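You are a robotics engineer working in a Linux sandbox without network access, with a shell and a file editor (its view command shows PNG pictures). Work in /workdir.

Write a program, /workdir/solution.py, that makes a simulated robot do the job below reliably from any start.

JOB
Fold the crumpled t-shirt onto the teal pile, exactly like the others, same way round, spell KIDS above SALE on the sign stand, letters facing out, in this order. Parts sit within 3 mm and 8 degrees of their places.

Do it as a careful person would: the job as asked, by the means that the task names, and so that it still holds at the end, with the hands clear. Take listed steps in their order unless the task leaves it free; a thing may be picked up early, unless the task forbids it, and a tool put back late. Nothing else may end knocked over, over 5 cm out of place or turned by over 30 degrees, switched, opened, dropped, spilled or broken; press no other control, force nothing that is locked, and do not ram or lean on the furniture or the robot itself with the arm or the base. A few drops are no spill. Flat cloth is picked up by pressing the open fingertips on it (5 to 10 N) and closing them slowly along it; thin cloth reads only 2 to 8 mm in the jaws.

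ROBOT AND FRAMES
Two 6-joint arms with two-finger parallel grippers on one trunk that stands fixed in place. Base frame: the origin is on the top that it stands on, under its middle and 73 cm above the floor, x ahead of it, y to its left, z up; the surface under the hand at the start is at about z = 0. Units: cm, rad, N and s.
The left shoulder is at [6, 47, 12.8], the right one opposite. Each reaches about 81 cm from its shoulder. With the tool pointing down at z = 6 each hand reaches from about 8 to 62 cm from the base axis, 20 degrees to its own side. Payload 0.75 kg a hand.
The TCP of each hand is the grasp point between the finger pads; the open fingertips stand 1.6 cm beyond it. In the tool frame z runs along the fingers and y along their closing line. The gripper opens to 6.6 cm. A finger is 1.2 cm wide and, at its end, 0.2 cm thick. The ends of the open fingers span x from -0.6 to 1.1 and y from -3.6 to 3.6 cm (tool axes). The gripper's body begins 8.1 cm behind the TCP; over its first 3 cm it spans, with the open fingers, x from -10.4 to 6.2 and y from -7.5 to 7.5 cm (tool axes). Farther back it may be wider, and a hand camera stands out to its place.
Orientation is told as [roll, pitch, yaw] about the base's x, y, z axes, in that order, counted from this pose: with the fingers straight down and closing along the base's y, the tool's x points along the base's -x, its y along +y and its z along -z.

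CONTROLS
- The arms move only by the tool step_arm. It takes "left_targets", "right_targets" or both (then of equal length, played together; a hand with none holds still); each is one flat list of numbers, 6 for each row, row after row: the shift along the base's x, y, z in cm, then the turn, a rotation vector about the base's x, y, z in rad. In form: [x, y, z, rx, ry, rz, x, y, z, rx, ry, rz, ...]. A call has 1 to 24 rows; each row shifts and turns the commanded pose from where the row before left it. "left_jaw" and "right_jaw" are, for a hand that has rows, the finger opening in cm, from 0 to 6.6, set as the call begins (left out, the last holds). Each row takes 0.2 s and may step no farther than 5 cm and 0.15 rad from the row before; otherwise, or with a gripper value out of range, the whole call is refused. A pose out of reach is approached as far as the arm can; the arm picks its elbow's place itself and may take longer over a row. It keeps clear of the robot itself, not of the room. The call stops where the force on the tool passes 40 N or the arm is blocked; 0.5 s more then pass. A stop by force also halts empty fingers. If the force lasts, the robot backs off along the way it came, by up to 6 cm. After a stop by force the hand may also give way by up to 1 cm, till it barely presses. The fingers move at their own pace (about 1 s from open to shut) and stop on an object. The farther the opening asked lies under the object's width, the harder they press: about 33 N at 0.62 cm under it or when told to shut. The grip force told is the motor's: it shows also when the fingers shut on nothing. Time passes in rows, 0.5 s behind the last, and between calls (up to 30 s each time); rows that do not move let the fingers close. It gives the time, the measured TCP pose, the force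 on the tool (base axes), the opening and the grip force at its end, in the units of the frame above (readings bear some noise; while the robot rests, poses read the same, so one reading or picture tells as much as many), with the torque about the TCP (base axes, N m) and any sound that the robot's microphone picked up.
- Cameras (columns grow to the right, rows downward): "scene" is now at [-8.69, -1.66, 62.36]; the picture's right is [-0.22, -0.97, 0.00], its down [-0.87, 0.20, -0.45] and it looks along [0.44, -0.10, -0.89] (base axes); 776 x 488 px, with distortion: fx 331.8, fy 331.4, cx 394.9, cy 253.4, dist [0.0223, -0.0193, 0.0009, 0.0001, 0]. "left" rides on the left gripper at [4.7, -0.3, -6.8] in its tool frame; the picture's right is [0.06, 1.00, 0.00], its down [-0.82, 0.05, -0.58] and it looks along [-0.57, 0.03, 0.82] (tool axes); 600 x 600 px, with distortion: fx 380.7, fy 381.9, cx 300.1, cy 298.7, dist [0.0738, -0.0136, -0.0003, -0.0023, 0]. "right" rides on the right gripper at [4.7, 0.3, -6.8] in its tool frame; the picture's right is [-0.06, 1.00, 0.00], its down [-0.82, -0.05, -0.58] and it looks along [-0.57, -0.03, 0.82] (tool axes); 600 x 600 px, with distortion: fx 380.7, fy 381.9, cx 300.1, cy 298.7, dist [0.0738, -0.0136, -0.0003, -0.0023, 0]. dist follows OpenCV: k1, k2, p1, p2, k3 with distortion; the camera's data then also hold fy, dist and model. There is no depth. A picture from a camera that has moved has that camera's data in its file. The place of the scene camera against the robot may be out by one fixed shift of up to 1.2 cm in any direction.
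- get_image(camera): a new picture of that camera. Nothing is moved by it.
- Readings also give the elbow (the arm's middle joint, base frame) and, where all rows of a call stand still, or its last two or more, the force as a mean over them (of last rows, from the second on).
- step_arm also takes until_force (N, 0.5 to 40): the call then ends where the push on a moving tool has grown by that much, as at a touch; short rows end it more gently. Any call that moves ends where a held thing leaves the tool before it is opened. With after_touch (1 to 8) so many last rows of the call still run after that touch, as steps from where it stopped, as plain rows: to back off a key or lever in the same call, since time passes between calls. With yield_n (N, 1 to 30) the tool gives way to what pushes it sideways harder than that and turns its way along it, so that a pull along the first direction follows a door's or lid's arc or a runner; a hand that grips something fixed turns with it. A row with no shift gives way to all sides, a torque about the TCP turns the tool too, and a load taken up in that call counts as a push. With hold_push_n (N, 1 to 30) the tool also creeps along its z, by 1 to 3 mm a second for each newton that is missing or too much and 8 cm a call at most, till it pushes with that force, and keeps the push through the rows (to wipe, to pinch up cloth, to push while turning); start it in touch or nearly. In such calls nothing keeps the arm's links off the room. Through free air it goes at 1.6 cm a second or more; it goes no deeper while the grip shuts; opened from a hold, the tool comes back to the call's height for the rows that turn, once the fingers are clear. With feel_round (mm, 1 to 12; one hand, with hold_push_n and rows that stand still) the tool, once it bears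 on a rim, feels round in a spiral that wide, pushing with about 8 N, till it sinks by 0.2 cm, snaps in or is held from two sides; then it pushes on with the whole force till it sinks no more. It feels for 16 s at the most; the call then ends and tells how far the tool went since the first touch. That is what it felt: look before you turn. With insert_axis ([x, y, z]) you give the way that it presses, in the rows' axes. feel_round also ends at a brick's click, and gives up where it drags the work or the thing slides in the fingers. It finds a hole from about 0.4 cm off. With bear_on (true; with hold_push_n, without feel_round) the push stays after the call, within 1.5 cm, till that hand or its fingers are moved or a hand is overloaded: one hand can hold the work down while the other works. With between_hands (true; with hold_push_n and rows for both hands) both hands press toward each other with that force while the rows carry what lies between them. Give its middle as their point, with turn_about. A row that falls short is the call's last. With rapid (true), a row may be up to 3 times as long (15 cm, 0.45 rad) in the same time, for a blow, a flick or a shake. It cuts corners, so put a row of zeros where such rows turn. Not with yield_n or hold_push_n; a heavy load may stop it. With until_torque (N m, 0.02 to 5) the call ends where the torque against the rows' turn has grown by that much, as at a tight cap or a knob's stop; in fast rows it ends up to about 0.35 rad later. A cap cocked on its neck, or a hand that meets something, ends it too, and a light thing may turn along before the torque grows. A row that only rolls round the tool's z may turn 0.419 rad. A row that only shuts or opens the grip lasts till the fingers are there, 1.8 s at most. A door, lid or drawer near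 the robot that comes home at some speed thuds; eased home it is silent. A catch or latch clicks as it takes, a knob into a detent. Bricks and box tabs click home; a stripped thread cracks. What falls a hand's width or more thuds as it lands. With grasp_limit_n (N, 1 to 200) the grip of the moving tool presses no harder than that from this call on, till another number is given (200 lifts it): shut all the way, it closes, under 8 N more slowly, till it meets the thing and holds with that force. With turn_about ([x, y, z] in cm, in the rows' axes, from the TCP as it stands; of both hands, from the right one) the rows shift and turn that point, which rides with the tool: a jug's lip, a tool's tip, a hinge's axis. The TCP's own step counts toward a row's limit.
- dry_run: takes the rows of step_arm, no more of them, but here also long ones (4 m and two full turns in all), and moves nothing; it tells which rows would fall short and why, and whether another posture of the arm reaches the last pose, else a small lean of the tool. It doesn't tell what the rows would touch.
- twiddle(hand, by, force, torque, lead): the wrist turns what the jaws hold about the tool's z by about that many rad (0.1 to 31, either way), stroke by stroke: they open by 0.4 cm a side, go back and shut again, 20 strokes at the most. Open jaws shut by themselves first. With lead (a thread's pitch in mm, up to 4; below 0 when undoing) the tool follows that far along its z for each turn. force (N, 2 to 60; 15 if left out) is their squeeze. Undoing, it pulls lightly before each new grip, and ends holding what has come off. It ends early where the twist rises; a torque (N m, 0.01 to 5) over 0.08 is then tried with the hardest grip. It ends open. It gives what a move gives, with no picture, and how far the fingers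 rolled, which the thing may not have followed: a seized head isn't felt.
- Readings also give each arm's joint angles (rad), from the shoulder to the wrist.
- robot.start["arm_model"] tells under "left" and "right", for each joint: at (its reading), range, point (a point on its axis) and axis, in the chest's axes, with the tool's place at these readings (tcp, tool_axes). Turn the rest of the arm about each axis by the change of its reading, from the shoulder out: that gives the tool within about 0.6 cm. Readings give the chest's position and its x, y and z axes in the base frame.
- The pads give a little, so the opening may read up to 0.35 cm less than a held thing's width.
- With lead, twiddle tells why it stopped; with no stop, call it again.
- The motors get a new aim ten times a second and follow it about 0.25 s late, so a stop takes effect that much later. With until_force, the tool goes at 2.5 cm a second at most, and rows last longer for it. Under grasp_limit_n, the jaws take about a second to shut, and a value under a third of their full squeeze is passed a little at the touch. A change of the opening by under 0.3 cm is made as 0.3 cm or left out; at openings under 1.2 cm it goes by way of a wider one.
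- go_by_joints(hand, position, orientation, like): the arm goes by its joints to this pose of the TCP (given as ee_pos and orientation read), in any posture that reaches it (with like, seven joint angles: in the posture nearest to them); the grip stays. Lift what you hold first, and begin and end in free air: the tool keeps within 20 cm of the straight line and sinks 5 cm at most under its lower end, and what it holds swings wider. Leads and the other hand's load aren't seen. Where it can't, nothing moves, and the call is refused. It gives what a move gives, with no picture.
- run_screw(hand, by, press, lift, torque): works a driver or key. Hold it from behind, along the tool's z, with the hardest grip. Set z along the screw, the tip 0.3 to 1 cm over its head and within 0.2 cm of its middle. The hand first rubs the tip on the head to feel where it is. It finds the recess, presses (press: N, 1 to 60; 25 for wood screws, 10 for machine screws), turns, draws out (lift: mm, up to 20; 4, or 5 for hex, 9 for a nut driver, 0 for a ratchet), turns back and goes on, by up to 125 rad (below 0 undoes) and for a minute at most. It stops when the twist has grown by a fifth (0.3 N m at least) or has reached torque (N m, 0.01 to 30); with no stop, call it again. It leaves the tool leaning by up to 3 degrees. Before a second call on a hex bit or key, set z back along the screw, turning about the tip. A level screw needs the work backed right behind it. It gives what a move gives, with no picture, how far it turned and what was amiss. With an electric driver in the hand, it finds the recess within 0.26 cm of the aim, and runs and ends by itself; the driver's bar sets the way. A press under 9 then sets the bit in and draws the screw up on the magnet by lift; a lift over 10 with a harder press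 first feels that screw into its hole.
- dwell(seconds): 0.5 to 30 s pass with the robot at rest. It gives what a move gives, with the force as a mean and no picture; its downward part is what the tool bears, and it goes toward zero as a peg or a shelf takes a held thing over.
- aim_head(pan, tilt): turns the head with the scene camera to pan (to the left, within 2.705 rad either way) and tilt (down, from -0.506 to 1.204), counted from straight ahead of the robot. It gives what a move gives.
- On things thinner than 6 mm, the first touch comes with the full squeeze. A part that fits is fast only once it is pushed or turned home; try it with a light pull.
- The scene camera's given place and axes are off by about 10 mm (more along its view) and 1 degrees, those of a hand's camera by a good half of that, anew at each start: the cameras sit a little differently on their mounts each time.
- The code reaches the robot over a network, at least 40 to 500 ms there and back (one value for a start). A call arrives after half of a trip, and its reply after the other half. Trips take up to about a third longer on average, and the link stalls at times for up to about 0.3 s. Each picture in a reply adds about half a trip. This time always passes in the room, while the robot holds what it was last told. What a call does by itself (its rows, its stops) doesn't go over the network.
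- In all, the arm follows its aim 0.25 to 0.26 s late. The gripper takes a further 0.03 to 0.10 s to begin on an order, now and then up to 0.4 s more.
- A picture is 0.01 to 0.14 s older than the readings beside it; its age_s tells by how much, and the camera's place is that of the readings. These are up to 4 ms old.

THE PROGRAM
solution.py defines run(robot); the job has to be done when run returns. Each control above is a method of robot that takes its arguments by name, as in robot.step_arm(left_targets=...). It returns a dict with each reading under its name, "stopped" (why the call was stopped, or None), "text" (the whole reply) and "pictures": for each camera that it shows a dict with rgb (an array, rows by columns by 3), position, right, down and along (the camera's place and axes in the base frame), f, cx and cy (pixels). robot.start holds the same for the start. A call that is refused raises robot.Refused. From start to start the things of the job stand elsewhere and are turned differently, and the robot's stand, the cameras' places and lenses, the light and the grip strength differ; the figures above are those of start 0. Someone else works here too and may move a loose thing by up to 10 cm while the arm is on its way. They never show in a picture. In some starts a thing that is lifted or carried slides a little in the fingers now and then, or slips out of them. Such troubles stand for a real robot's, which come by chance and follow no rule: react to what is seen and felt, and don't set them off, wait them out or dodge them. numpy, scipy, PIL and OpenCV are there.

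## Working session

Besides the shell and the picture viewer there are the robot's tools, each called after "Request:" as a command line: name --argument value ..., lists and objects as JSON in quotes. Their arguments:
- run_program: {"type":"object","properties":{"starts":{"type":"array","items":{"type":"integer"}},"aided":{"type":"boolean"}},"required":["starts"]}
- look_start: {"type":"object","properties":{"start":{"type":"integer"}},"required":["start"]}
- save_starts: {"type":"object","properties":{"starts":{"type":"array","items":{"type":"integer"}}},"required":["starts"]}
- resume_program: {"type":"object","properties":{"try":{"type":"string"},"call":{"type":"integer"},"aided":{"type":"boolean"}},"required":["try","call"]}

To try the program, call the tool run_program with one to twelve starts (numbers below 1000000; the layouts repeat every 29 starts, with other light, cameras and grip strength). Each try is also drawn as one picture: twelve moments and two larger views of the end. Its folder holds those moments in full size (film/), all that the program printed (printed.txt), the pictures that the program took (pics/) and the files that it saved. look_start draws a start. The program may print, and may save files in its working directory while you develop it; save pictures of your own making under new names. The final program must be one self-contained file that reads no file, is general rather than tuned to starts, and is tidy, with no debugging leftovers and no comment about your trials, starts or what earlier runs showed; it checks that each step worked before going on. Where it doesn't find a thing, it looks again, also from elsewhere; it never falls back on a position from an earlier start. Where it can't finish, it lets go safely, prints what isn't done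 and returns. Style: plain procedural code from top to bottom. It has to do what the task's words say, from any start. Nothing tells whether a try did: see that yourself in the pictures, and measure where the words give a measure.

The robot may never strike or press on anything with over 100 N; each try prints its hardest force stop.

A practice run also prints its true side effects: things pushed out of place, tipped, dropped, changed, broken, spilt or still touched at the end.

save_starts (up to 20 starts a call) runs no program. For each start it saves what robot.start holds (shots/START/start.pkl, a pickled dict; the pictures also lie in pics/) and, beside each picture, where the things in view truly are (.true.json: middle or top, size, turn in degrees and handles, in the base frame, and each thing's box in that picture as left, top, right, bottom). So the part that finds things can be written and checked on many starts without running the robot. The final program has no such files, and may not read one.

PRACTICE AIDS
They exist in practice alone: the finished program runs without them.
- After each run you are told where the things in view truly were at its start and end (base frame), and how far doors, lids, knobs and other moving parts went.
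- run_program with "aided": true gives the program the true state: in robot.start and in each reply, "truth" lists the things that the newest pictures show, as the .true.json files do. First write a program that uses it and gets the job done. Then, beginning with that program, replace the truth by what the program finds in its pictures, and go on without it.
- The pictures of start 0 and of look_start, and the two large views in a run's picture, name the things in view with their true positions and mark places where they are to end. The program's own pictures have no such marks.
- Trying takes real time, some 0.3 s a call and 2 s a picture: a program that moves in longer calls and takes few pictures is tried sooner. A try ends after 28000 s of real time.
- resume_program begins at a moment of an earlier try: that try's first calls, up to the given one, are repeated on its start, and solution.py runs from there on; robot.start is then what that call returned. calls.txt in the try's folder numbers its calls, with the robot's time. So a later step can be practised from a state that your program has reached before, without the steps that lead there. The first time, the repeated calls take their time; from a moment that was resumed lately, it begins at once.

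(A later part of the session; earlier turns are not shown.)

```bash
cd /workdir; cat src/a_motion.py src/f_fold.py
```

```text
import itertools
import re
import cv2
import numpy as np
from scipy.ndimage import binary_fill_holes, gaussian_filter1d
from scipy.optimize import least_squares, minimize
from scipy.spatial.transform import Rotation as Rot

# Lengths are in cm and angles in rad. A pose is (x, y, z, roll, lean x, lean y): the roll about
# a thing's own z, and the way in which its underside leans from straight down. A hand's fingers
# point along its own -z and close along its y, and its camera rides on its -x side.
LEFT, RIGHT = HANDS = ('left', 'right')
SIDE = {LEFT: 1, RIGHT: -1}
OTHER = {LEFT: RIGHT, RIGHT: LEFT}
SHOULDER = {h: np.array([6., 47. * SIDE[h], 12.8]) for h in HANDS}
PI = np.pi
OPEN = 6.6
S = {}


class Trouble(Exception):
    """A step has not worked."""


# ---------------------------------------------------------------- geometry

def wrap(angle, period=2 * PI):
    return (angle + period / 2) % period - period / 2


def unit(angle):
    return np.array([np.cos(angle), np.sin(angle)])


def bearing(v):
    return np.arctan2(v[1], v[0])


def turned(points, angle):
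    return np.asarray(points, float) @ np.array([unit(angle), unit(angle + PI / 2)])


def norm(v):
    return np.linalg.norm(v, axis=-1)


def attitude(pose):
    return Rot.from_rotvec([pose[5], -pose[4], 0]) * Rot.from_euler('z', pose[3])


def pose_of(point, turn, near):
    down = turn.apply([0, 0, -1])
    lean = unit(bearing(down)) * np.arccos(np.clip(-down[2], -1, 1))
    roll = (attitude([0, 0, 0, 0, *lean]).inv() * turn).as_rotvec()[2]
    return np.r_[point, near + wrap(roll - near), lean]


def upright(x, y, z, roll):
    return np.array([x, y, z, roll, 0, 0], float)


def placed(points, pose):
    """Points of a thing's own frame, in the base frame."""
    return np.asarray(points, float) @ attitude(pose).as_matrix().T + pose[:3]


def local(points, pose):
    return (np.asarray(points, float) - pose[:3]) @ attitude(pose).as_matrix()


def shifted(pose, point, roll=0):
    return np.r_[placed(point, pose), pose[3] + roll, pose[4:]]


# ---------------------------------------------------------------- moving the arms

def azimuth(hand, point):
    return bearing(np.asarray(point[:2]) - SHOULDER[hand][:2])


def roll_for(hand, point, closing):
    """The roll nearest to the arm's own at which the fingers close along a bearing."""
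    return azimuth(hand, point) + wrap(closing - PI / 2 - azimuth(hand, point), PI)


def measured(hand):
    point = S['reading'][hand + '_ee_pos']
    near = S['aim'][hand][3] if hand in S['aim'] else azimuth(hand, point)
    return pose_of(point, Rot.from_euler('xyz', S['reading'][hand + '_orientation']), near)


def width(hand):
    return S['reading'][hand + '_width']


def pointing(lean):
    angle = norm(lean)[..., None]
    return np.concatenate([lean * np.sinc(angle / PI), -np.cos(angle)], -1)


def within_reach(hand, point, leans):
    """Which leans the arm can take at a point, clear of the trunk and with its elbow kept in."""
    fingers = pointing(leans)
    wrist = point - 20 * fingers - SHOULDER[hand]
    span, way = norm(wrist), np.arctan2(wrist[:, 1], wrist[:, 0])
    slope = np.arcsin(wrist[:, 2] / span) + np.arccos(np.minimum((span ** 2 + 30.6 ** 2 - 30 ** 2) / (61.2 * span), 1))
    elbow = 30.6 * np.c_[np.cos(slope) * np.cos(way), np.cos(slope) * np.sin(way), np.sin(slope)]
    forearm = (wrist - elbow) / 30
    under = np.cross(np.c_[-np.sin(way), np.cos(way), 0 * way], forearm)
    return ((span > 14) & (span < np.interp(point[2], (10, 45), (58.5, 54))) & (wrist[:, 0] > 1.8 + .235 * abs(wrist[:, 1]))
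            & (slope > .2) & (elbow[:, 1] + SHOULDER[hand][1] > min(-49, point[1]))
            & ((forearm * fingers).sum(1) > np.cos(2.11)) & ((under * fingers).sum(1) > .1))


def reachable(hand, pose):
    """The pose with the nearest lean that the arm can take."""
    if within_reach(hand, pose[:3], pose[None, 4:])[0]:
        return pose
    lean = pose[4:]
    for span in (2.2, .2, .03):
        leans = lean + np.mgrid[-1:1:61j, -1:1:61j].reshape(2, -1).T * span
        leans = leans[within_reach(hand, pose[:3], leans)]
        if len(leans):
            lean = leans[norm(leans - pose[4:]).argmin()]
    return np.r_[pose[:4], lean]


def tip_at(hand, pose):
    """The pose that brings the fingertips, rather than the TCP, to a place."""
    pose = np.array(pose, float)
    return np.r_[pose[:3] - 1.6 * pointing(reachable(hand, pose)[4:]), pose[3:]]


def fingertip(hand):
    return placed([0, 0, -1.6], measured(hand))


def rows_of(track):
    axes = Rot.concatenate([attitude(pose) for pose in track])
    return np.c_[np.diff(track[:, :3], axis=0), (axes[1:] * axes[:-1].inv()).as_rotvec()]


def plan(ways, step):
    """Cuts each hand's way into poses one row apart, the hands keeping in time."""
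    tracks = {h: S['aim'][h][None] for h in ways}
    for goals in zip(*ways.values()):
        legs = {}
        for h, goal in zip(ways, goals):
            start = tracks[h][-1]
            end = reachable(h, np.r_[goal, [start[3], 0, 0][len(goal) - 3:]].astype(float))
            legs[h] = np.linspace(start, end, 2 + int(max(norm(end[:3] - start[:3]) / 4, norm(end[3:] - start[3:]) / .3)))
        marks = np.linspace(0, 1, max(len(leg) for leg in legs.values()))
        for h, leg in legs.items():
            legs[h] = np.array([reachable(h, p) if 0 < m < 1 else p for m, p in zip(marks, np.linspace(leg[0], leg[-1], len(marks)))])
        effort = [np.maximum(norm(d[:, :3]) / step, (abs(d[:, 3]) ** 2 + norm(d[:, 4:]) ** 2) ** .5 / .135)
                  for d in (np.diff(leg, axis=0) for leg in legs.values())]
        clock = np.r_[0, np.cumsum(np.max(effort, 0) + 1e-6)]
        for count in range(int(np.ceil(clock[-1] - .001)) or 1, 400):
            ticks = np.linspace(0, clock[-1], count + 1)
            cut = {h: np.array([np.interp(ticks, clock, column) for column in leg.T]).T for h, leg in legs.items()}
            if all(norm(rows_of(c)[:, 3:]).max() < .149 for c in cut.values()):
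                break
        tracks = {h: np.r_[tracks[h], cut[h][1:]] for h in ways}
    return tracks


def send(rows, jaw=None, **options):
    for h in rows:
        options[h + '_targets'] = [float(v) for v in np.ravel(rows[h])]
        if jaw is not None:
            options[h + '_jaw'] = jaw
    S['reading'] = S['robot'].step_arm(**options)
    return S['reading']


def follow(ways, step=4.5, jaw=None, detours=5, **options):
    """Takes the hands through their poses. False where they were stopped or fell short."""
    tracks = plan(ways, step)
    last = len(next(iter(tracks.values()))) - 1
    for first in range(0, last, 24):
        reply = send({h: rows_of(tracks[h][first:first + 25]) for h in ways}, jaw, **options)
        short = re.search(r'as far as the arm can: row (\d+)', reply['text'])
        if reply['stopped'] or short:
            S['aim'].update({h: measured(h) for h in ways})
            done = first + int(short[1]) if short else last
            if reply['stopped'] or done >= last or not detours:
                return False
            rest = {h: tracks[h][min(done + 2, last):] for h in ways}
            return follow(rest, 4.99, jaw, detours - 1, **options)
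    S['aim'].update({h: tracks[h][-1] for h in ways})
    return True


def move(hand, *poses, **options):
    return follow({hand: poses}, **options)


def hold(hands, rows=1, jaw=None, **options):
    return send({h: np.zeros((rows, 6)) for h in hands}, jaw, **options)


def settle(hands, within=.3, tries=2):
    """Makes up for the sag and the friction of the joints."""
    for _ in range(tries):
        miss = {h: np.clip(S['aim'][h][:3] - measured(h)[:3], -2.5, 2.5) for h in hands}
        if max(norm(m) for m in miss.values()) > within:
            send({h: np.r_[miss[h], 0, 0, 0] for h in hands})


def rise(hands, height, **options):
    return follow({h: [S['aim'][h] + [0, 0, max(0, height - S['aim'][h][2]), 0, 0, 0]] for h in hands}, **options)


def park(hands=HANDS):
    """Takes the hands out of the head camera's view of the table."""
    if min(S['aim'][h][2] for h in hands) < 15:
        rise(hands, 16)
    follow({h: [(24, 44 * SIDE[h], 32, 0)] for h in hands})


# ---------------------------------------------------------------- folding the shirt

HALF = 8.6
SHOULDERS = 5.6


def in_frame(frame, hand, x, y, z, roll=0, lean=0):
    """A hand's pose on its own side of a frame's x axis, rolled and leaning toward that axis."""
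    side = SIDE[hand]
    return np.r_[placed([x, side * y, z], frame), frame[3] - side * roll, turned([0, -side * lean], frame[3])]


def mirrored(frame, points):
    return {h: [tip_at(h, in_frame(frame, h, *point)) for point in points] for h in HANDS}


def fold_hem_corners(frame):
    """Brings the held corners of the hem in toward the middle, and lets go."""
    ways = {}
    for h in HANDS:
        x, y, _ = abs(local(fingertip(h), frame))
        radius, roll = y - HALF + .4, -SIDE[h] * (S['aim'][h][3] - frame[3])
        ways[h] = [tip_at(h, in_frame(frame, h, x - t / 6, y - radius * (1 - np.cos(t)), 2 + .85 * radius * np.sin(t), roll, min(.65, t / 3)))
                   for t in np.arange(1, 7) * PI / 6]
    carry(ways, step=2.5)
    settle(HANDS, tries=1)
    show('over', *HANDS) #dbg
    hold(HANDS, 1, 1.8)
    rise(HANDS, 8, step=2)
    let_go(HANDS, 3)


def fold_sleeve(hand, frame):
    """Takes a sleeve by its outer edge and lays it across the back."""
    side = SIDE[hand]
    inward = turned([0, -side], frame[3])
    for attempt in range(4):
        start = outline(own_cells(shirt_cells(), frame), side, 14) - 2.4 - .2 * attempt
        if not nip({hand: in_frame(frame, hand, 14, start + 2, 0, 0, .05 + .04 * attempt)}, 4, 8, {hand: 2 * inward}):
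            break
        let_go([hand])
    else:
        raise Trouble('the sleeve cannot be picked up')
    radius = start - HALF - .35
    arc = [in_frame(frame, hand, 13 + np.cos(t), start - radius * (1 - np.cos(t)), .4 + t / 2.5 + radius * np.sin(t)) - [0, 0, 0, 0, t / 6.5, 0]
           for t in np.arange(1, 9) * PI / 8]
    carry({hand: [tip_at(hand, pose) for pose in arc]}, step=3)
    settle([hand], .4, 1)
    for _ in range(2):
        own = own_cells(shirt_cells(), frame)
        excess = np.mean([outline(own, side, x) for x in range(10, 17)]) - HALF - .2
        print('excess', hand, excess) #dbg
        if excess < .3:
            break
        carry({hand: [S['aim'][hand] + np.r_[min(1.7 * excess, 4) * inward, 0, 0, 0, 0]]}, step=1.5)
    show('over', hand) #dbg
    hold([hand], 1, 1.6)
    move(hand, S['aim'][hand] + np.r_[1.5 * inward, 4, 0, 0, 0], step=1.5)
    let_go([hand], 3)


def side_edges(frame, x):
    own = own_cells(shirt_cells(), frame)
    print('outline', np.round([[outline(own, s, x) for x in range(2, 48, 4)] for s in (1, -1)], 1), np.percentile(own[abs(own[:, 1]) < 8, 0], [.5, 99.5])) #dbg
    return np.array([outline(own, side, x, 1.5) for side in (1, -1)])


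def nip_sides(frame, x, roll, least, under=(99, 99)):
    """Takes both side edges with all that lies under them. Gives the frame between the hands and half their distance."""
    edges = side_edges(frame, x)
    inner = np.minimum(edges - 3.3, np.subtract(under, 2.5))
    jaw = np.clip(max(edges - inner) + 1.7, 5, OPEN)
    follow(mirrored(frame, [(x + 4 * np.sign(roll), 14, 13, roll, .3)]))
    hands = HANDS
    for attempt in range(3):
        middles = dict(zip(HANDS, edges + 1 - jaw / 2))
        slides = {h: turned([0, SIDE[h] * np.clip(y - .4 * attempt - middles[h], -jaw / 2, 0)], frame[3]) for h, y in zip(HANDS, inner)}
        nip({h: in_frame(frame, h, x, middles[h], 0, roll, .2) for h in hands}, jaw, 8, slides)
        hands = [h for h in hands if width(h) < least]
        if not hands:
            ys = [local(fingertip(h), frame)[1] for h in HANDS]
            return shifted(frame, [0, np.mean(ys), 0]), (ys[0] - ys[1]) / 2 + 1
        hold(hands, 1, 3)
        follow({h: [in_frame(frame, h, x, middles[h] + 1, 8, roll, .2)] for h in hands}, step=2)
    raise Trouble('the folded edges cannot be picked up')


def release_sides(frame, x, half, z):
    send({h: in_frame(upright(0, 0, 0, frame[3]), h, 0, -.4, .5) * [1, 1, 1, 0, 0, 0] for h in HANDS}, 3.2)
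    hold(HANDS, 2)
    S['aim'].update({h: measured(h) for h in HANDS})
    follow(mirrored(frame, [(x, half + 3, z + 3.2, 0, .7), (x - 2, 14, 14, 0, .6)]), step=2)
    park()


def fold_across(frame, length):
    """Turns the collar's half over onto the hem's half, like a page."""
    middle, half = nip_sides(frame, SHOULDERS, PI, .2)
    radius = (length + 3.5 - 2 * SHOULDERS) / 2
    page = [(SHOULDERS + radius * along, half, up * (radius - 1) + .6 + 1.5 * along, roll, lean)
            for along, up, roll, lean in ((.08, .2, PI - .3, .5), (.3, .5, PI - .9, .75), (.62, .8, PI - 1.3, .75), (1, .98, PI / 2, .75),
                                          (1.4, .74, 1.2, .75), (1.76, .38, .6, .75), (2, 0, 0, .75))]
    carry(mirrored(middle, page), step=2.5)
    settle(HANDS, tries=1)
    show('over', *HANDS); look('scene') #dbg
    release_sides(middle, *page[-1][:3])


def push_pile(side, goal):
    """Slides the pile to a goal, from its left or its right, by its lowest edge."""
    pile = S['pile']
    run = norm((goal - pile)[:2]) / 3
    a, d = pile[:2], goal[:2]
    b, c = a - side * run * unit(pile[3] + PI / 2), d + side * run * unit(goal[3] + PI / 2)
    way = [upright(*((1 - t) ** 3 * a + 3 * t * (1 - t) * ((1 - t) * b + t * c) + t ** 3 * d), 0,
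                   bearing(side * ((1 - t) ** 2 * (b - a) + 2 * t * (1 - t) * (c - b) + t * t * (d - c))) + PI / 2) for t in np.linspace(0, 1, 9)]
    poses = [np.r_[placed([0, side * y, z], p), p[3] + side * PI / 2, turned([0, -side * .45], p[3])]
             for p, y, z in [(pile, 13, 14), (pile, 13, 2.6)] + [(p, 10.2, 2.6) for p in way] + [(goal, 13, 3), (goal, 14, 14)]]
    rise([LEFT], 16)
    move(LEFT, poses[0], jaw=OPEN)
    move(LEFT, poses[1], step=2.5)
    settle([LEFT], tries=1)
    for _ in range(5):
        ahead = [pose for pose in poses[2:-2] if side * (S['aim'][LEFT][1] - pose[1]) > .5]
        if not ahead or move(LEFT, *ahead, step=1.8):
            break
        move(LEFT, S['aim'][LEFT] + [0, side, .3, 0, 0, 0])
    else:
        raise Trouble('the pile does not slide')
    show('pushed', LEFT) #dbg
    move(LEFT, *poses[-2:], step=2.5)
    park([LEFT])
    S['pile'] = goal


def lay_on_pile(frame, length, under):
    """Hangs the folded shirt by its open end and lays it on the pile, beginning with the fold."""
    own = own_cells(shirt_cells(), frame)
    fold = np.percentile(own[abs(own[:, 1]) < 8, 0], .5) - .7
    x = length - 3.4
    middle, half = nip_sides(frame, x, 0, .45, under)
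    radius, start = x - fold, (fold - length - 3) / 2
    lift = [(fold + radius * np.cos(t), half, .6 + radius * np.sin(t), t, min(.8, .1 + t)) for t in np.arange(1, 5) * PI / 8]
    carry(mirrored(middle, lift + [(fold, half, radius + 7.5, PI / 2, 1)]), step=2.5)
    carry(mirrored(S['pile'], [(start + .5, half, radius + 7.5, PI / 2, 1)]), step=2.5)
    settle(HANDS, tries=1)
    show('hang', *HANDS); look('scene'); truth('teal t-shirt') #dbg
    lay = [(start + radius * along, half, 6.2 + (radius - 2.5) * up, roll, lean)
           for along, up, roll, lean in ((.03, 1.02, PI / 2, 1), (.36, .86, 1.2, .9), (.64, .64, .8, .9), (.86, .36, .4, .9), (1, 0, 0, .7))]
    carry(mirrored(S['pile'], lay), step=2)
    settle(HANDS, tries=1)
    show('laid', *HANDS); look('scene') #dbg
    release_sides(S['pile'], start + radius, half, 6.2)


def fold_shirt(frame, length):
    fold_hem_corners(frame)
    for hand in HANDS:
        fold_sleeve(hand, frame)
    own = own_cells(shirt_cells(), frame)
    hem = placed([length, (outline(own, 1, length - 4) - outline(own, -1, length - 4)) / 2, 0], frame)
    neck = placed([*neck_of(own).mean(0), 0], frame)
    frame, length = upright(*neck, bearing(hem - neck)), norm(hem - neck) - .5
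    print('frame', frame[:4], length); truth('teal t-shirt') #dbg
    under = side_edges(frame, length - 3.4)
    fold_across(frame, length)
    truth('teal t-shirt') #dbg
    push_pile(1, upright(min(S['pile'][0], 32), placed([length - 10, 0, 0], frame)[1] + 24, 0, 0))
    S['pile'] = find(lambda view: see_pile(view, 10), 'the pile')
    print('pile', S['pile']); truth('folded teal t-shirt') #dbg
    lay_on_pile(frame, length, under)
    truth('teal t-shirt', 'folded teal t-shirt') #dbg
```

```bash
cd /workdir; cat src/b_see.py src/c_things.py src/d_stand.py
```

```text
# ---------------------------------------------------------------- pictures

def look(camera):
    view = dict(S['robot'].get_image(camera=camera)['pictures'][camera])
    view['at'] = np.array(view['position'], float)
    view['axes'] = np.array([view['right'], view['down'], view['along']], float)
    return corrected(view, S['fix'].get(camera, np.zeros(6)))


def corrected(view, fix):
    """The view with its camera shifted and turned, both in the camera's own axes."""
    return dict(view, at=view['at'] + fix[:3] @ view['axes'], axes=Rot.from_rotvec(fix[3:]).as_matrix() @ view['axes'])


def project(view, points):
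    local = (np.asarray(points, float) - view['at']) @ view['axes'].T
    x, y = (local[..., i] / np.maximum(local[..., 2], .1) for i in (0, 1))
    k1, k2, p1, p2, _ = view.get('dist', np.zeros(5))
    r2 = np.minimum(x * x + y * y, 2.5)
    radial = 1 + k1 * r2 + k2 * r2 * r2
    u = x * radial + 2 * p1 * x * y + p2 * (r2 + 2 * x * x)
    v = y * radial + p1 * (r2 + 2 * y * y) + 2 * p2 * x * y
    return np.stack([view['f'] * u + view['cx'], view.get('fy', view['f']) * v + view['cy']], -1)


def level_grid(xs, ys, z, cell):
    x, y = np.meshgrid(np.arange(*xs, cell), np.arange(*ys, cell), indexing='ij')
    return np.stack([x, y, np.full_like(x, z)], -1)


def sample(view, grid, image=None):
    """What the picture shows at a grid of points."""
    pixels = project(view, grid).astype(np.float32)
    image = np.asarray(view['rgb'] if image is None else image, np.float32)
    return cv2.remap(image, pixels[..., 0], pixels[..., 1], cv2.INTER_LINEAR)


def tinted(view, grid=None):
    """Red, green and blue as shares of the table's own, in the picture or at a grid of points."""
    rgb = np.asarray(view['rgb'], np.float32) if grid is None else sample(view, grid)
    return np.moveaxis(rgb / S['table'], -1, 0)


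def blobs(mask, least=1):
    """The connected parts of a mask, the largest first."""
    count, labels, stats, _ = cv2.connectedComponentsWithStats(mask.astype(np.uint8))
    return [labels == i for i in 1 + np.argsort(-stats[1:, 4]) if stats[i, 4] >= least]


def corners(box):
    return np.array(list(itertools.product(*box)), float)


def cover(view, shapes, margin=0):
    """The part of the picture that some convex shapes take up, each given by its corners."""
    mask = np.zeros(view['rgb'].shape[:2], np.uint8)
    for shape in shapes:
        cv2.fillConvexPoly(mask, cv2.convexHull(project(view, shape).astype(np.int32)), 1)
    return cv2.dilate(mask, np.ones((2 * margin + 1,) * 2)) > 0


def finger_shapes(hand):
    gap = width(hand) / 2
    finger = np.r_[corners([(-.5, .5), (gap, gap + .2), (-1.6,)]), corners([(-2.5, 4), (gap, gap + 3), (4,)])]
    return [placed(finger * [1, side, 1], measured(hand)) for side in (1, -1)]


# ---------------------------------------------------------------- setting the cameras right

def camera_fix(view, marks, doubt, noise):
    """The shift and turn of a camera that bring known points onto their pixels."""
    def misses(fix):
        seen = project(corrected(view, fix), [point for point, _ in marks]) - [pixel for _, pixel in marks]
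        return np.r_[seen.ravel() / noise, fix / doubt]
    return least_squares(misses, np.zeros(6), loss='soft_l1', f_scale=1.5).x


def fingertip_mark(view, empty, pose):
    """Where the tip of a shut hand shows to the head, found against a picture without the hand."""
    tip = placed([0, 0, -1.6], pose)
    guess = project(view, tip)
    ahead = guess - project(view, pose[:3])
    green, before = tinted(view)[1], tinted(empty)[1]
    spots = np.argwhere(cv2.blur(1. * ((green < .62 * before) & (green < .5)), (2, 2)) > .7)[:, ::-1] - .5
    spots = spots[norm(spots - guess) < 28]
    if len(spots) < 20:
        return None
    ahead = ahead / norm(ahead)
    reach = spots @ ahead
    pixel = spots[reach > reach.max() - 5].mean(0)
    pixel = pixel + (reach.max() + .5 - pixel @ ahead) * ahead
    return (tip, pixel) if norm(pixel - guess) < 22 else None


def own_fingertip_marks(hand, view):
    """Where the corners of the open fingertips show to the hand's own camera, over the bare table."""
    grey = cv2.GaussianBlur(view['rgb'].mean(2), (0, 0), .8)
    marks = []
    for side in (1, -1):
        tip = np.array([0, side * width(hand) / 2, -1.6])
        middle, inward, near = project(view, placed([tip, tip - [0, side, 0], tip - [1, 0, 0]], measured(hand)))
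        inward, near = ((p - middle) / norm(p - middle) for p in (inward, near))
        left, top = middle.astype(int) - 60
        patch = grey[top:top + 120, left:left + 120]
        spots = np.argwhere(blobs(patch < np.percentile(patch, [2, 70]).mean())[0])[:, ::-1] + [left, top]
        for x, way in ((-.5, near + .9 * inward), (.5, inward - .2 * near)):
            reach = spots @ way
            marks.append((placed(tip + [x, 0, 0], measured(hand)), spots[reach > reach.max() - .7].mean(0)))
    return marks


def calibrate():
    """Sets all three cameras right by where they see the fingertips."""
    S['robot'].aim_head(pan=0, tilt=.95)
    park()
    empty = look('scene')
    S['table'] = np.median(sample(empty, level_grid((10, 60), (-20, 20), 0, 1)), (0, 1))
    marks = []
    for x, y, z, back, inward in ((12, 20, 17, .8, .2), (36, 12, 17, 0, .6), (52, 9, 7, 0, .6)):
        for height in sorted({17, z}, reverse=True):
            follow({h: [(x, y * SIDE[h], height, 0, -back, -inward * SIDE[h])] for h in HANDS}, jaw=0)
        view = look('scene')
        marks += filter(None, [fingertip_mark(view, empty, measured(h)) for h in HANDS])
    if len(marks) < 3:
        raise Trouble('the head camera does not see the hands')
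    S['fix']['scene'] = camera_fix(empty, marks, [.9, .9, 1.3, .015, .015, .015], 2)
    follow({h: [(50, 12 * SIDE[h], 8, 0)] for h in HANDS}, jaw=OPEN)
    hold(HANDS, 2, OPEN)
    for hand in HANDS:
        view = look(hand)
        S['fix'][hand] = camera_fix(view, own_fingertip_marks(hand, view), [.5, .5, .6, .008, .008, .008], 1)
    park()


# ---------------------------------------------------------------- finding rigid things

# A solid is a list of boxes, each given by its spans in x, y and z. The stand and the blocks
# face their own +y, and the pile has its collars toward its own +x.
PITCH = 3.2
TIERS = ((-2.8, 4.6), (2.8, .8))
STAND_OUTLINE = [((-6.8, 6.8), (-4.5, 4.5), (0, .8))] + [((-6.8, 6.8), (y - 1.8, y + 1.8), (0, z + .7)) for y, z in TIERS]
STAND = (STAND_OUTLINE[:1] + [((-6.8, 6.8), (-4.5, -1.1), (.8, 4.6))]
         + [((-6.8, 6.8), (y + dy - .25, y + dy + .25), (z, z + .7)) for y, z in TIERS for dy in (-1.55, 1.55)]
         + [((x - .3, x + .3), (y - 1.3, y + 1.3), (z, z + .44)) for y, z in TIERS for x in np.arange(-2, 3) * PITCH])
PILE = [((-11.2, 9.9), (-9.2, 9.2), (0, 4))]
PILE_TOP = 4.2


def fit_outline(view, mask, solid, guess):
    """The pose on the table at which a solid's outline covers a mask best, and how well it does."""
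    corner = np.array([columns.min(), rows.min()]) - 30
    patch = np.pad(mask, 30)[rows.min():rows.max() + 61, columns.min():columns.max() + 61]
    shapes = np.array([corners(box) for box in solid])

    def misfit(place):
        drawn = np.zeros(patch.shape, np.uint8)
        for pixels in project(view, placed(shapes, upright(*place[:2], 0, place[2]))):
            cv2.fillConvexPoly(drawn, cv2.convexHull(((pixels - corner) * 16).astype(np.int32)), 255, cv2.LINE_AA, 4)
        drawn = drawn / 255
        return 1 - drawn[patch].sum() / (patch.sum() + drawn[~patch].sum())

    simplex = np.array(guess) + np.r_[np.zeros((1, 3)), np.diag([1.2, 1.2, .2])]
    best = minimize(misfit, guess, method='Nelder-Mead', options=dict(initial_simplex=simplex, xatol=.02, fatol=.001))
    return upright(*best.x[:2], 0, wrap(best.x[2])), 1 - best.fun


def visible_edges(solid, eye):
    """Points along those edges of a solid that an eye sees, and the edges' directions."""
    low, high = np.moveaxis(np.array(solid, float), -1, 0)
    points, ways = [], []
    for box in solid:
        for a, b in itertools.combinations(corners(box), 2):
            if np.count_nonzero(a - b) == 1:
                count = max(1, int(norm(b - a) / .25))
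                points += list(np.linspace(a, b, 2 * count + 1)[1::2])
                ways += count * [(b - a) / norm(b - a)]
    points, ways = np.array(points)[:, None], np.array(ways)[:, None]
    beside = [points + .02 * (i * np.roll(ways, 1, 2) + j * np.roll(ways, 2, 2)) for i in (-1, 1) for j in (-1, 1)]
    sharp = sum(((p > low) & (p < high)).all(2).any(1) for p in beside) % 2 == 1
    enter, leave = np.sort([(bound - points) / (eye - points + 1e-9) for bound in (low + .01, high - .01)], 0)
    keep = sharp & ~(leave.min(2) > np.maximum(enter.max(2), 0)).any(1)
    return points[keep, 0], ways[keep, 0]


def edge_picture(view, hidden=()):
    """Brightness and tint, left blank where other things stand in front."""
    red, green, blue = np.moveaxis(np.log(view['rgb'].astype(np.float32) + 15), -1, 0)
    picture = np.dstack([cv2.GaussianBlur(green, (0, 0), .9), cv2.GaussianBlur(2 * red - green - blue, (0, 0), 1.3)])
    picture[cover(view, hidden, 5)] = np.nan
    return picture


def fit_edges(view, picture, solid, guess, doubt):
    """The pose near a guess at which a solid's edges lie best on a picture's, and how well they do."""
    points, ways = visible_edges(solid, local(view['at'], guess))
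    offsets, each = np.arange(-70., 71), np.arange(len(points))
    change, seeds = np.zeros(6), np.random.default_rng(0).normal(size=(600, 6)) * [1.3, 1.3, 1, 1, 1, 1]
    for blurs in ((4, 4, 3, 3, 2, 2, 1.5), (2, 1.5, 1.5, 1, 1, 1)):
        pose = guess + change * doubt
        pixels = project(view, placed(points, pose))
        along = project(view, placed(points + .1 * ways, pose)) - pixels
        normals = along[:, ::-1] * [1, -1] / norm(along)[:, None]
        slopes = np.transpose([((project(view, placed(points, pose + d / 10)) - pixels) * normals).sum(1) * 10 for d in np.diag(doubt)])
        lines = (pixels[:, None] + offsets[:, None] * normals[:, None]).astype(np.float32)
        shades = cv2.remap(picture, lines[..., 0], lines[..., 1], cv2.INTER_LINEAR, borderValue=(np.nan,) * 2)
        steps = norm(np.gradient(shades, axis=1))
        crest = (steps > np.roll(steps, 1, 1)) & (steps >= np.roll(steps, -1, 1))
        edges = np.where(crest, steps ** 2 / (steps ** 2 + .03 ** 2), np.where(np.isnan(steps), .08, 0))
        for blur in blurs:
            weights, sums = (gaussian_filter1d(e, blur, axis=1) * blur * 2.5 for e in (edges * crest, edges * crest * offsets))
            spots = np.clip(np.rint(seeds @ slopes.T) + 70, 0, 140).astype(int)
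            firmness = weights[each, spots] @ (slopes[:, :, None] * slopes[:, None]).reshape(-1, 36)
            pulls = sums[each, spots] @ slopes - 4 * blur ** 2 * change
            seeds = np.linalg.solve(firmness.reshape(-1, 6, 6) + 4 * blur ** 2 * np.eye(6), pulls[..., None])[..., 0]
        scores = (gaussian_filter1d(edges, 1.5, axis=1) * 3.76)[each, spots].sum(1) - ((seeds + change) ** 2).sum(1)
        change = change + seeds[scores.argmax()]
        seeds = np.random.default_rng(0).normal(size=(200, 6)) * .25
    seen = ~np.isnan(steps[:, 70])
    return guess + change * doubt, (scores.max() - .3 * (~seen).sum()) / max(seen.sum(), 40)


def table_blobs(view, mask, areas):
    """The parts of a mask that lie over the table and have a fitting size, each with its middle."""
    grid = level_grid((2, 58), (-30, 66), 2.5, .5)
    for blob in map(binary_fill_holes, blobs(cv2.medianBlur(mask.astype(np.uint8), 5), 400)):
        cells = grid[sample(view, grid, blob) > .5]
        if areas[0] < len(cells) / 4 < areas[1]:
            yield blob, cells.mean(0)[:2]


def teal(red, green, blue):
    return (red < .8 * green) & (blue < 1.19 * green) & (blue > .93 * green) & (green > .15)


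def see_stand(view):
    red, green, _ = tinted(view)
    fits = [fit_outline(view, blob, STAND_OUTLINE, (*middle, turn))
            for blob, middle in table_blobs(view, (green < .58) & (red > 1.1 * green), (90, 240))
            for turn in np.arange(8) * PI / 4]
    pose, match = max(fits, key=lambda fit: fit[1], default=(None, 0))
    return pose if match > .8 else None


def stand_from_above(hand, guess):
    """The stand's pose as a hand's camera sees it, with all of it in view."""
    view = look(hand)
    picture = edge_picture(view, finger_shapes(hand))
    fits = [fit_edges(view, picture, STAND, shifted(guess, [x, y, 0]), np.array([.7, .7, .5, .06, .05, .05]))
            for x in (-2.4, 0, 2.4) for y in (-2.4, 0, 2.4)]
    best = max(fits, key=lambda fit: fit[1])[0]
    # The pockets repeat, so the edges also fit one pocket along; there the outline takes in bright table.
    poses = [shifted(best, [x, 0, 0]) for x in (0, -PITCH, PITCH)]
    shades = [picture[cover(view, [placed(corners(box), pose) for box in STAND_OUTLINE]), 0] for pose in poses]
    best = poses[np.argmax([np.nansum(np.nanmedian(shades[0]) + .35 - shade) for shade in shades])]
    return fit_edges(view, picture, STAND, best, np.array([.4, .4, .5, .03, .04, .04]))


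def see_pile(view, least_y=30):
    fits = [fit_outline(view, blob, PILE, (*middle, 0))
            for blob, middle in table_blobs(view, teal(*tinted(view)), (380, 750)) if middle[1] > least_y]
    pose, match = max(fits, key=lambda fit: fit[1], default=(None, 0))
    return pose if match > .75 else None


def see_tray(view):
    """The tray's outline on the table."""
    grid = level_grid((8, 58), (-62, 0), 1, .5)
    red, green, blue = tinted(view, grid)
    trays = blobs(cv2.medianBlur(np.uint8((blue > 1.2 * green) & (red < .9 * green) & (green > .15)), 3), 300)
    return cv2.boxPoints(cv2.minAreaRect(grid[trays[0], :2].astype(np.float32))) if trays else None


def find(see, name):
    """Looks for a thing with the head, if need be with the hands away and the head turned."""
    for pan in (0, 0, .25, -.25):
        if pan:
            S['robot'].aim_head(pan=pan, tilt=.95)
        thing = see(look('scene'))
        if pan:
            S['robot'].aim_head(pan=0, tilt=.95)
        if thing is not None:
            return thing
        park()
    raise Trouble('cannot find ' + name)


# ---------------------------------------------------------------- moving the stand

STAND_GRIP = np.array([0, -2.8, 4.3])
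STAND_ASIDE = upright(9.2, 26.5, 0, PI / 2)


def grip_stand(stand, goal):
    """Takes the stand by its upper tier. Gives the hand's roll against the stand."""
    turns = [(half, *(wrap(p[3] + half - azimuth(LEFT, p)) for p in (stand, goal))) for half in (0, PI)]
    half, twist, _ = min(turns, key=lambda turn: max(abs(turn[1]), abs(turn[2])))
    roll = azimuth(LEFT, stand) + twist
    above = shifted(upright(*stand[:3], roll), [-2.5, 0, 18])
    rise([LEFT], 18)
    move(LEFT, above, jaw=5.6)
    stand, match = stand_from_above(LEFT, stand)
    for attempt in range(5):
        if match < .55:
            raise Trouble('the hand does not see the stand')
        hover = shifted(stand, STAND_GRIP + [0, 0, 4])
        hover[3] = roll + wrap(stand[3] + half - roll)
        if attempt and norm(hover[:2] - measured(LEFT)[:2]) < .25:
            break
        move(LEFT, hover, step=3)
        settle([LEFT], .15)
        view = look(LEFT)
        stand, match = fit_edges(view, edge_picture(view, finger_shapes(LEFT)), STAND, stand, np.array([.7, .7, .4, .03, .02, .02]))
    if not move(LEFT, S['aim'][LEFT] - [0, 0, 4, 0, 0, 0], step=1, until_force=20):
        raise Trouble('the fingers do not go down beside the stand')
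    hold([LEFT], 1, 0)
    print('grip', stand, match, width(LEFT)) #dbg
    if abs(width(LEFT) - 3.5) > .4:
        raise Trouble('the stand is not in the grip')
    return half


def carry_stand(goal, by, lift):
    """Sets the stand down at a goal, turning it at a place where there is room."""
    up = np.array([0, 0, lift, 0, 0, 0])
    for _ in range(5):
        stand = find(see_stand, 'the stand')
        if norm((stand - goal)[:2]) < 3.2 and abs(wrap(stand[3] - goal[3])) < .25:
            return stand
        try:
            half = grip_stand(stand, goal)
            start = S['aim'][LEFT]
            end = np.r_[placed(STAND_GRIP, goal)[:2], start[2:]]
            end[3] = azimuth(LEFT, end) + wrap(goal[3] + half - azimuth(LEFT, end))
            move(LEFT, start + up, np.r_[by, start[2:]] + up, np.r_[by, end[2:]] + up, end + up, step=2.5)
            if width(LEFT) > 2:
                settle([LEFT])
                move(LEFT, np.r_[S['aim'][LEFT][:2], start[2] - .1, S['aim'][LEFT][3:]], step=1.2)
        except Trouble as trouble:
            print(trouble)
        hold([LEFT], 1, 5.6)
        rise([LEFT], 14, step=3)
        park([LEFT])
    raise Trouble('the stand cannot be moved')
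```

```bash
cd /workdir; cat src/e_spread.py dev/shim.py dev/r1.py; cat tmp/lg.sh
```

```text
# ---------------------------------------------------------------- handling cloth

MAT = level_grid((2, 66), (-36, 38), .3, .25)
BODY = 31.3


def shirt_cells():
    """The points of the table that the shirt covers, as the head sees it."""
    view = look('scene')
    pile = cover(view, [placed(corners(PILE[0]) * 1.15, S['pile'])])
    mask = cv2.medianBlur(np.uint8(teal(*tinted(view, MAT)) & (sample(view, MAT, pile) < .5)), 3)
    parts = blobs(cv2.morphologyEx(mask, cv2.MORPH_CLOSE, np.ones((5, 5))), 800)
    if not parts:
        raise Trouble('the shirt is not in sight')
    return MAT[binary_fill_holes(parts[0]), :2]


def curtain(x, half, heights):
    """An upright grid across the lane, for looking at hanging cloth."""
    return np.roll(level_grid((S['lane'] - half, S['lane'] + half), heights, x, .25), 1, -1)


def print_shows(grid):
    red, green, blue = tinted(look('scene'), grid)
    cloth = binary_fill_holes(cv2.morphologyEx(np.uint8(teal(red, green, blue)), cv2.MORPH_CLOSE, np.ones((5, 5))))
    return np.count_nonzero(cloth & (red > .85 * green) & (green > .25)) > 130


def own_cells(cells, frame):
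    return turned(cells - frame[:2], -frame[3])


def outline(own, side, x, reach=1.):
    """How far the cloth stands out to one side, at a place along it."""
    return np.max(side * own[abs(own[:, 0] - x) < reach, 1], initial=0)


def tip_toward(cells, way, size=3.):
    """The middle of the bit of cloth that stands out farthest along a bearing."""
    tip = cells[(cells @ unit(way)).argmax()]
    return cells[norm(cells - tip) < size].mean(0)


def over_spot(hand, spot, height):
    """The pose that points at a spot on the table, leaning only so that both fingertips still touch."""
    leans = spot[4:] + np.outer(sorted(np.linspace(-.9, .9, 37), key=abs), unit(spot[3]))
    lean = leans[within_reach(hand, spot[:3] + [0, 0, height], leans).argmax()]
    fingers = pointing(lean)
    return np.r_[spot[:3] + fingers * height / fingers[2], spot[3], lean]


def nip(spots, jaw=5.5, above=10, slides=None):
    """Presses the open fingertips on the cloth and closes them along it. Gives the hands that have no hold."""
    hands = list(spots)
    lows = {h: over_spot(h, spots[h], 3.4) for h in hands}
    follow({h: [lows[h] + [0, 0, above - 3.4, 0, 0, 0]] for h in hands}, jaw=jaw)
    follow({h: [lows[h]] for h in hands}, step=2.5)
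    if S['reading']['stopped']:
        return hands
    settle(hands, tries=1)
    hold(hands, 6, hold_push_n=4)
    show('down', *hands) #dbg
    slides = {h: np.r_[slides[h] if slides else (0, 0), 0, 0, 0, 0] for h in hands}
    send({h: np.outer([.4, .3, .3, 0, 0], slides[h]) for h in hands}, 0, hold_push_n=4)
    S['aim'].update({h: measured(h) - [0, 0, .5, 0, 0, 0] for h in hands})
    show('nip', *hands) #dbg
    return [h for h in hands if width(h) < .12]


def carry(ways, **options):
    """Moves hands that hold cloth."""
    follow(ways, **options)
    if S['reading']['stopped'] or min(width(h) for h in ways) < .07:
        raise Trouble('the cloth has slipped')


def let_go(hands, jaw=5.5):
    hold(hands, 1, jaw)
    follow({h: [S['aim'][h] + [0, 0, max(0, 16 - S['aim'][h][2]), 0, 0, 0]] for h in hands})
    park(hands)


def drop():
    """Puts down whatever cloth the hands still hold, and takes them away."""
    for hand in HANDS:
        if .07 < width(hand) < 2 and S['aim'][hand][2] > 12:
            move(hand, (32, S['lane'] + 11 * SIDE[hand], 12, azimuth(hand, (32, 0))))
    let_go(HANDS)


def abreast(points, apart, rolls, inward=0):
    """Ways for both hands' fingertips, side by side, through points given by x and z, or also by y and a turn."""
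    ways = {h: [] for h in HANDS}
    for point, (h, roll) in itertools.product(points, zip(HANDS, rolls)):
        x, z, y, turn = (*point, S['lane'], 0)[:4]
        outward = SIDE[h] * unit(PI / 2 + turn)
        at = outward * apart / 2 + (x, y)
        roll = azimuth(h, at) + np.clip(roll + turn - azimuth(h, at), -2.5, 2.5)
        ways[h].append(tip_at(h, (*at, z, roll, *(-inward * outward))))
    return ways


def stretch(x, z, apart, most, rolls):
    """Draws the hands apart till the cloth no longer sags between them. Gives their distance."""
    for _ in range(3):
        carry(abreast([(x, z)], apart, rolls))
        middle = (fingertip(LEFT) + fingertip(RIGHT)) / 2
        grid = curtain(middle[0], apart / 4, (middle[2] - 20, middle[2]))
        cloth = cv2.medianBlur(np.uint8(teal(*tinted(look('scene'), grid))), 5)
        sag = middle[2] - np.percentile((cloth * grid[..., 2]).max(1), 20)
        slack = min(most, np.hypot(apart, 2 * sag)) - apart
        print('sag', apart, norm(fingertip(LEFT) - fingertip(RIGHT)), sag, slack) #dbg
        apart += slack
        if slack < 1.2:
            break
    return apart


# ---------------------------------------------------------------- spreading the shirt

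def take_tip(hand, choose, above=10):
    """Nips the place that is chosen from the shirt's outline."""
    for attempt in range(4):
        spot = choose(shirt_cells(), 3. + attempt)
        if not nip({hand: upright(*spot, 0, azimuth(hand, spot) + (0, .6, -.6, 0)[attempt])}, above=above):
            return
        let_go([hand])
    raise Trouble('the cloth cannot be picked up')


def trail(hand):
    """Hangs the shirt from one hand and draws it out. Gives the chooser of the tip that hung lowest."""
    side = SIDE[hand]
    end = 26 if hand == LEFT else S['lane'] - 25
    carry({hand: [(*S['aim'][hand][:2], 14), (38, 3 * side, 53, -.9 * side), (26, end - 12 * side, 27, -1.1 * side), (18, end, 14, -1.1 * side)]})
    grip = S['aim'][hand][:2]
    return lambda cells, size: tip_toward(cells, bearing(cells[norm(cells - grip).argmax()] - grip), size)


def lay_toward():
    """Hangs the shirt between the hands and draws it onto the table, toward the robot."""
    apart = np.clip(norm(fingertip(LEFT) - fingertip(RIGHT)), 20, 43)
    carry({h: [(*S['aim'][h][:2], 13)] for h in HANDS})
    apart = stretch(40, 40, apart, 45, (0, 0))
    carry(abreast([(54, 40), (49, 30), (20, 2.2)], apart, (0, 0), .5), step=4)


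def find_hem(cells):
    """The middle and the outward bearing of the hem, if it lies open."""
    found = []
    for way in np.radians(np.arange(-180, 180, 2)):
        own = turned(cells, -way)
        edge = np.percentile(own[:, 0], 99)
        strip = own[own[:, 0] > edge - 17, 1]
        middle = np.median(strip)
        filled = np.sign(BODY / 2 - abs(strip - middle)).sum() / (16 * 17 * BODY)
        found.append((filled, turned([edge + .3, middle], way), way))
    filled, middle, way = max(found, key=lambda hem: hem[0])
    print('hem', middle, way, filled) #dbg
    return (middle, way) if filled > .955 else None


def bare_hem():
    """From any heap: gets the shirt by two tips that leave its hem lying open, and lets go."""
    hand = LEFT
    take_tip(hand, lambda cells, size: tip_toward(cells, 2.4, size), above=14)
    for turn in range(4):
        choose = trail(hand)
        keep = turn > 0 and norm(choose(shirt_cells(), 3) - S['aim'][hand][:2]) > 25
        if not keep:
            let_go([hand])
        hand = OTHER[hand]
        take_tip(hand, choose)
        if keep:
            break
    else:
        raise Trouble('the shirt does not hang out')
    changes = []
    while True:
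        lay_toward()
        cells = shirt_cells()
        if find_hem(cells) or len(changes) == 5:
            break
        hand = LEFT if tip_toward(cells, 0)[1] > S['lane'] else RIGHT
        hand = OTHER[hand] if changes[-2:] == [hand, hand] else hand
        changes.append(hand)
        let_go([hand])
        take_tip(hand, lambda cells, size: tip_toward(cells[cells[:, 0] > cells[:, 0].max() - 7], .6 * SIDE[hand], size))
    let_go(HANDS)


def lay_by_hem(cells, middle, way, inset):
    """Lifts the shirt by its hem's corners and lays it on its front, still held. False if it has only been turned toward that."""
    along = min((way + PI / 2, way - PI / 2), key=lambda a: max(norm(middle + SIDE[h] * 14 * unit(a) - SHOULDER[h][:2]) for h in HANDS))
    ends = cells[norm(cells - middle) < 21]
    spots = {}
    for h in HANDS:
        outward, sideways = unit(way), SIDE[h] * unit(along)
        near = cells[norm(cells - ends[(ends @ (outward + sideways)).argmax()]) < 5]
        spot = outward * (np.percentile(near @ outward, 85) - inset) + sideways * (np.percentile(near @ sideways, 85) - inset)
        spots[h] = upright(*spot, 0, roll_for(h, spot, along))
    if nip(spots, 4.5):
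        raise Trouble('the hem cannot be picked up')
    turn = wrap(along - PI / 2)
    rolls = [spots[h][3] - turn for h in HANDS]
    x, y = middle - 6 * unit(way)
    carry(abreast([(x, 13, y, turn), (36, 31, S['lane'], turn / 2)], 26.5, rolls))
    apart = stretch(34, 45.5, 26.5, 30, rolls) + .7
    if print_shows(curtain(34, 12, (4, 34))):
        carry(abreast([(35, 45, 6, -PI / 4)] + [(34, z, y, -PI / 2) for z, y in ((41, 13), (15, 15), (7, 4), (2, -14))], apart, rolls))
        return False
    carry(abreast([(11, 46)], apart, rolls))
    carry(abreast([(17, 41), (44, 10), (51, 4), (56.5, 1.6)], apart, rolls), step=4.9)
    return True


def neck_of(own):
    """The two points of the neck, on cloth that lies along its frame's x."""
    return np.array([tip_toward(own[abs(own[:, 1] - 5.5 * side) < 4], PI, 1) - [.5, 0] for side in (1, -1)])


def spread_pose():
    """The frame, from the neck toward the hem, and the length of a shirt that lies spread with its hem held; None if it does not."""
    cells = shirt_cells()
    frame = upright(*(fingertip(LEFT) + fingertip(RIGHT))[:2] / 2 + [1.2, 0], 0, 0)
    own, xs = own_cells(cells, frame), np.arange(-22, -4.)
    slope, offset = np.polyfit(xs, [(outline(own, 1, x) - outline(own, -1, x)) / 2 for x in xs], 1)
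    hem = shifted(frame, [0, offset, 0], slope)
    tips = neck_of(own_cells(cells, hem))
    neck = placed([*tips.mean(0), 0], hem)
    frame, length = upright(*neck, bearing(hem[:3] - neck)), norm(hem[:3] - neck)
    own = own_cells(cells, frame)
    body = min(outline(own, side, x) for side in (1, -1) for x in np.arange(8, length - 5))
    sleeves = [outline(own, side, 14) for side in (1, -1)]
    print('pose', frame[:4], 'length', length, 'body', body, 'sleeves', *sleeves, 'tips', *tips) #dbg
    if abs(frame[3]) < .2 and 41.3 < length < 46 and body > 13.5 and min(sleeves) > 16.8 and np.ptp(tips[:, 0]) < 2.5 and not print_shows(MAT):
        return frame, length


def spread_shirt():
    """Gets the shirt lying flat on its front, with its hem away from the robot and in both hands."""
    tries = 0
    for _ in range(20):
        cells = shirt_cells()
        hem = find_hem(cells)
        try:
            if not hem or tries > 4:
                tries = 0
                bare_hem()
                continue
            tries += 1
            if lay_by_hem(cells, *hem, 1 + .15 * tries):
                tries += 1
                found = spread_pose()
                if found:
                    return found
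            let_go(HANDS, 4)
        except Trouble as trouble:
            print(trouble)
            drop()
    raise Trouble('the shirt cannot be spread')


import builtins, pickle, time
class Late(Exception): pass
def print(*a):
    with open('log.txt', 'a') as f:
        builtins.print('[%.0f]' % S['reading']['t'], *[np.round(x, 2).tolist() if isinstance(x, (np.ndarray, float, np.floating)) else x for x in a], file=f)
log = print
_send = send
def send(rows, jaw=None, **options):
    if S['reading']['t'] > S.get('until', 1e9):
        raise Late
    r = _send(rows, jaw, **options)
    extra = [l.split('can: ')[-1][:70] for l in r['text'].split('\n') if 'out of reach' in l or 'sound' in l]
    if r['stopped'] and 'force' in r['stopped']:
        builtins.print(r['text'], file=open('stops.txt', 'a'))
    if r['stopped'] or extra:
        log('STOP', (r['stopped'] or '').replace('the force on the tool passed its limit', 'F').split('(the readings')[0], extra, *[measured(h) for h in rows])
    return r
def show(tag, *hs):
    r = S['reading']
    for h in hs:
        log(tag, h, measured(h), 'w', r[h + '_width'], 'F', r[h + '_wrist_force'], 'aim', S['aim'][h][:3])
def truth(*names):
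    T = S['robot'].get_image(camera='scene').get('truth') or []
    for t in T:
        if t['name'] in names:
            log('TRUE', t['name'][:6], {k: v for k, v in t.items() if k not in ('name', 'size', 'box', 'foot_top_z')})
    return T
def init(robot):
    S.update(robot=robot, reading=robot.start, aim={}, fix={})
    S['aim'].update({h: measured(h) for h in HANDS})
def dump(name='S.pkl'):
    pickle.dump({k: v for k, v in S.items() if k not in ('robot', 'reading', 'aim')}, open(name, 'wb'))

def run(robot):
    init(robot)
    calibrate()
    home = S['pile'] = find(see_pile, 'the pile')
    S['lane'] = np.clip(find(see_tray, 'the tray')[:, 1].max() + 22, -4, 0)
    odd = int(S['fix']['scene'][0] * 1000) % 2
    S['variant'] = {LEFT: odd, RIGHT: 1 - odd}
    print('pile', S['pile'], 'lane', S['lane'], S['variant'])
    dump()
    try:
        carry_stand(STAND_ASIDE, (20, 23), 5.5)
        S['until'] = 330
        frame, length = spread_shirt()
        S['until'] = 1e9
        truth('teal t-shirt')
        fold_sides(frame, length)
        truth('teal t-shirt')
        fold_across(frame)
        truth('teal t-shirt')
        lay_on_pile(frame)
        truth('teal t-shirt', 'folded teal t-shirt')
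        push_pile(-1, home)
        truth('teal t-shirt', 'folded teal t-shirt')
    except (Trouble, Late) as t:
        print('TROUBLE', repr(t))
cut -c1-400 /workdir/runs/$1/log.txt | grep -v "${2:-down}" | sed "s/ aim.*//; s/, /,/g; s/'corners.*top_z/top_z/; s/'open_share.*//" | cut -c1-${3:-175}
ls /workdir/runs/$1/pics | grep png | sed 's/_scene.png//; s/.png//' | tr '\n' ' '
```

Request:
resume_program --try "038_start3" --call 248 --aided true

```text
start 3: the program ran to its end; ended at 409 s after 19 calls; force stops 0; side effects: none; picture: runs/039_start3/film.png
truly, at the start (base frame, cm): teal t-shirt middle [32.8, -4.9, 3.0], its own corners (two of the hem, then the upper outer ends) [[32.0, 2.2, 0.2], [32.6, -3.3, 0.1], [22.6, -8.5, 0.1], [40.3, 1.1, 0.1]], the middle of its top edge [30.1, -13.6, 0.4], 20% lying open; sign stand middle [36.2, 25.8, 2.7], turned -87.0 degrees; letter block middle [39.9, -35.4, 2.0], turned -87.0 degrees; letter block middle [33.1, -40.6, 2.0], turned -87.0 degrees; letter block middle [39.9, -45.8, 2.0], turned -99.0 degrees; letter block middle [33.1, -30.2, 2.0], turned -83.0 degrees; letter block middle [27.8, -43.1, 1.5], turned -61.0 degrees; letter block middle [39.9, -40.6, 2.0], turned -83.0 degrees; letter block middle [33.1, -35.4, 2.0], turned -99.0 degrees; letter block middle [39.9, -30.2, 2.0], turned -99.0 degrees; folded teal t-shirt middle [31.9, 46.6, 3.1], turned -88.0 degrees; folded teal t-shirt middle [32.3, 46.3, 1.0], turned -89.0 degrees; letter tray middle [36.5, -38.0, 0.6], turned -90.0 degrees; sorting tub middle [56.5, 42.0, 3.0], turned -90.0 degrees; orange shorts middle [56.7, -42.9, 3.6], its own corners (two of the hem, then the upper outer ends) [[61.5, -46.9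, 0.5], [59.5, -35.9, 0.5], [61.8, -34.2, 3.0], [65.8, -47.2, 0.9]], the middle of its top edge [57.5, -34.4, 4.9], 19% lying open; sorting tub middle [56.5, -42.0, 3.0], turned -90.0 degrees
truly, at the end (base frame, cm): teal t-shirt middle [48.9, -4.8, 1.6], its own corners (two of the hem, then the upper outer ends) [[58.3, -1.1, 0.8], [53.8, -4.3, 0.7], [48.6, -14.9, 2.3], [47.5, -0.6, 1.4]], the middle of its top edge [57.5, -3.9, 1.0], 28% lying open; sign stand middle [10.8, 27.9, 2.7], turned -90.0 degrees; letter block middle [39.9, -35.4, 2.0], turned -87.0 degrees; letter block middle [33.1, -40.6, 2.0], turned -87.0 degrees; letter block middle [39.9, -45.8, 2.0], turned -99.0 degrees; letter block middle [33.1, -30.2, 2.0], turned -83.0 degrees; letter block middle [27.8, -43.1, 1.5], turned -61.0 degrees; letter block middle [39.9, -40.6, 2.0], turned -83.0 degrees; letter block middle [33.1, -35.4, 2.0], turned -99.0 degrees; letter block middle [39.9, -30.2, 2.0], turned -99.0 degrees; folded teal t-shirt middle [31.9, 46.6, 3.1], turned -88.0 degrees; folded teal t-shirt middle [32.3, 46.3, 1.0], turned -89.0 degrees; letter tray middle [36.5, -38.0, 0.6], turned -90.0 degrees; orange shorts middle [56.7, -42.9, 3.6], its own corners (two of the hem, then the upper outer ends) [[61.5, -46.9, 0.5], [59.5, -35.9, 0.5], [61.8, -34.2, 3.0], [65.8, -47.2, 0.9]], the middle of its top edge [57.5, -34.4, 4.9], 19% lying open; sorting tub middle [56.5, 42.0, 3.0], turned -90.0 degrees
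```

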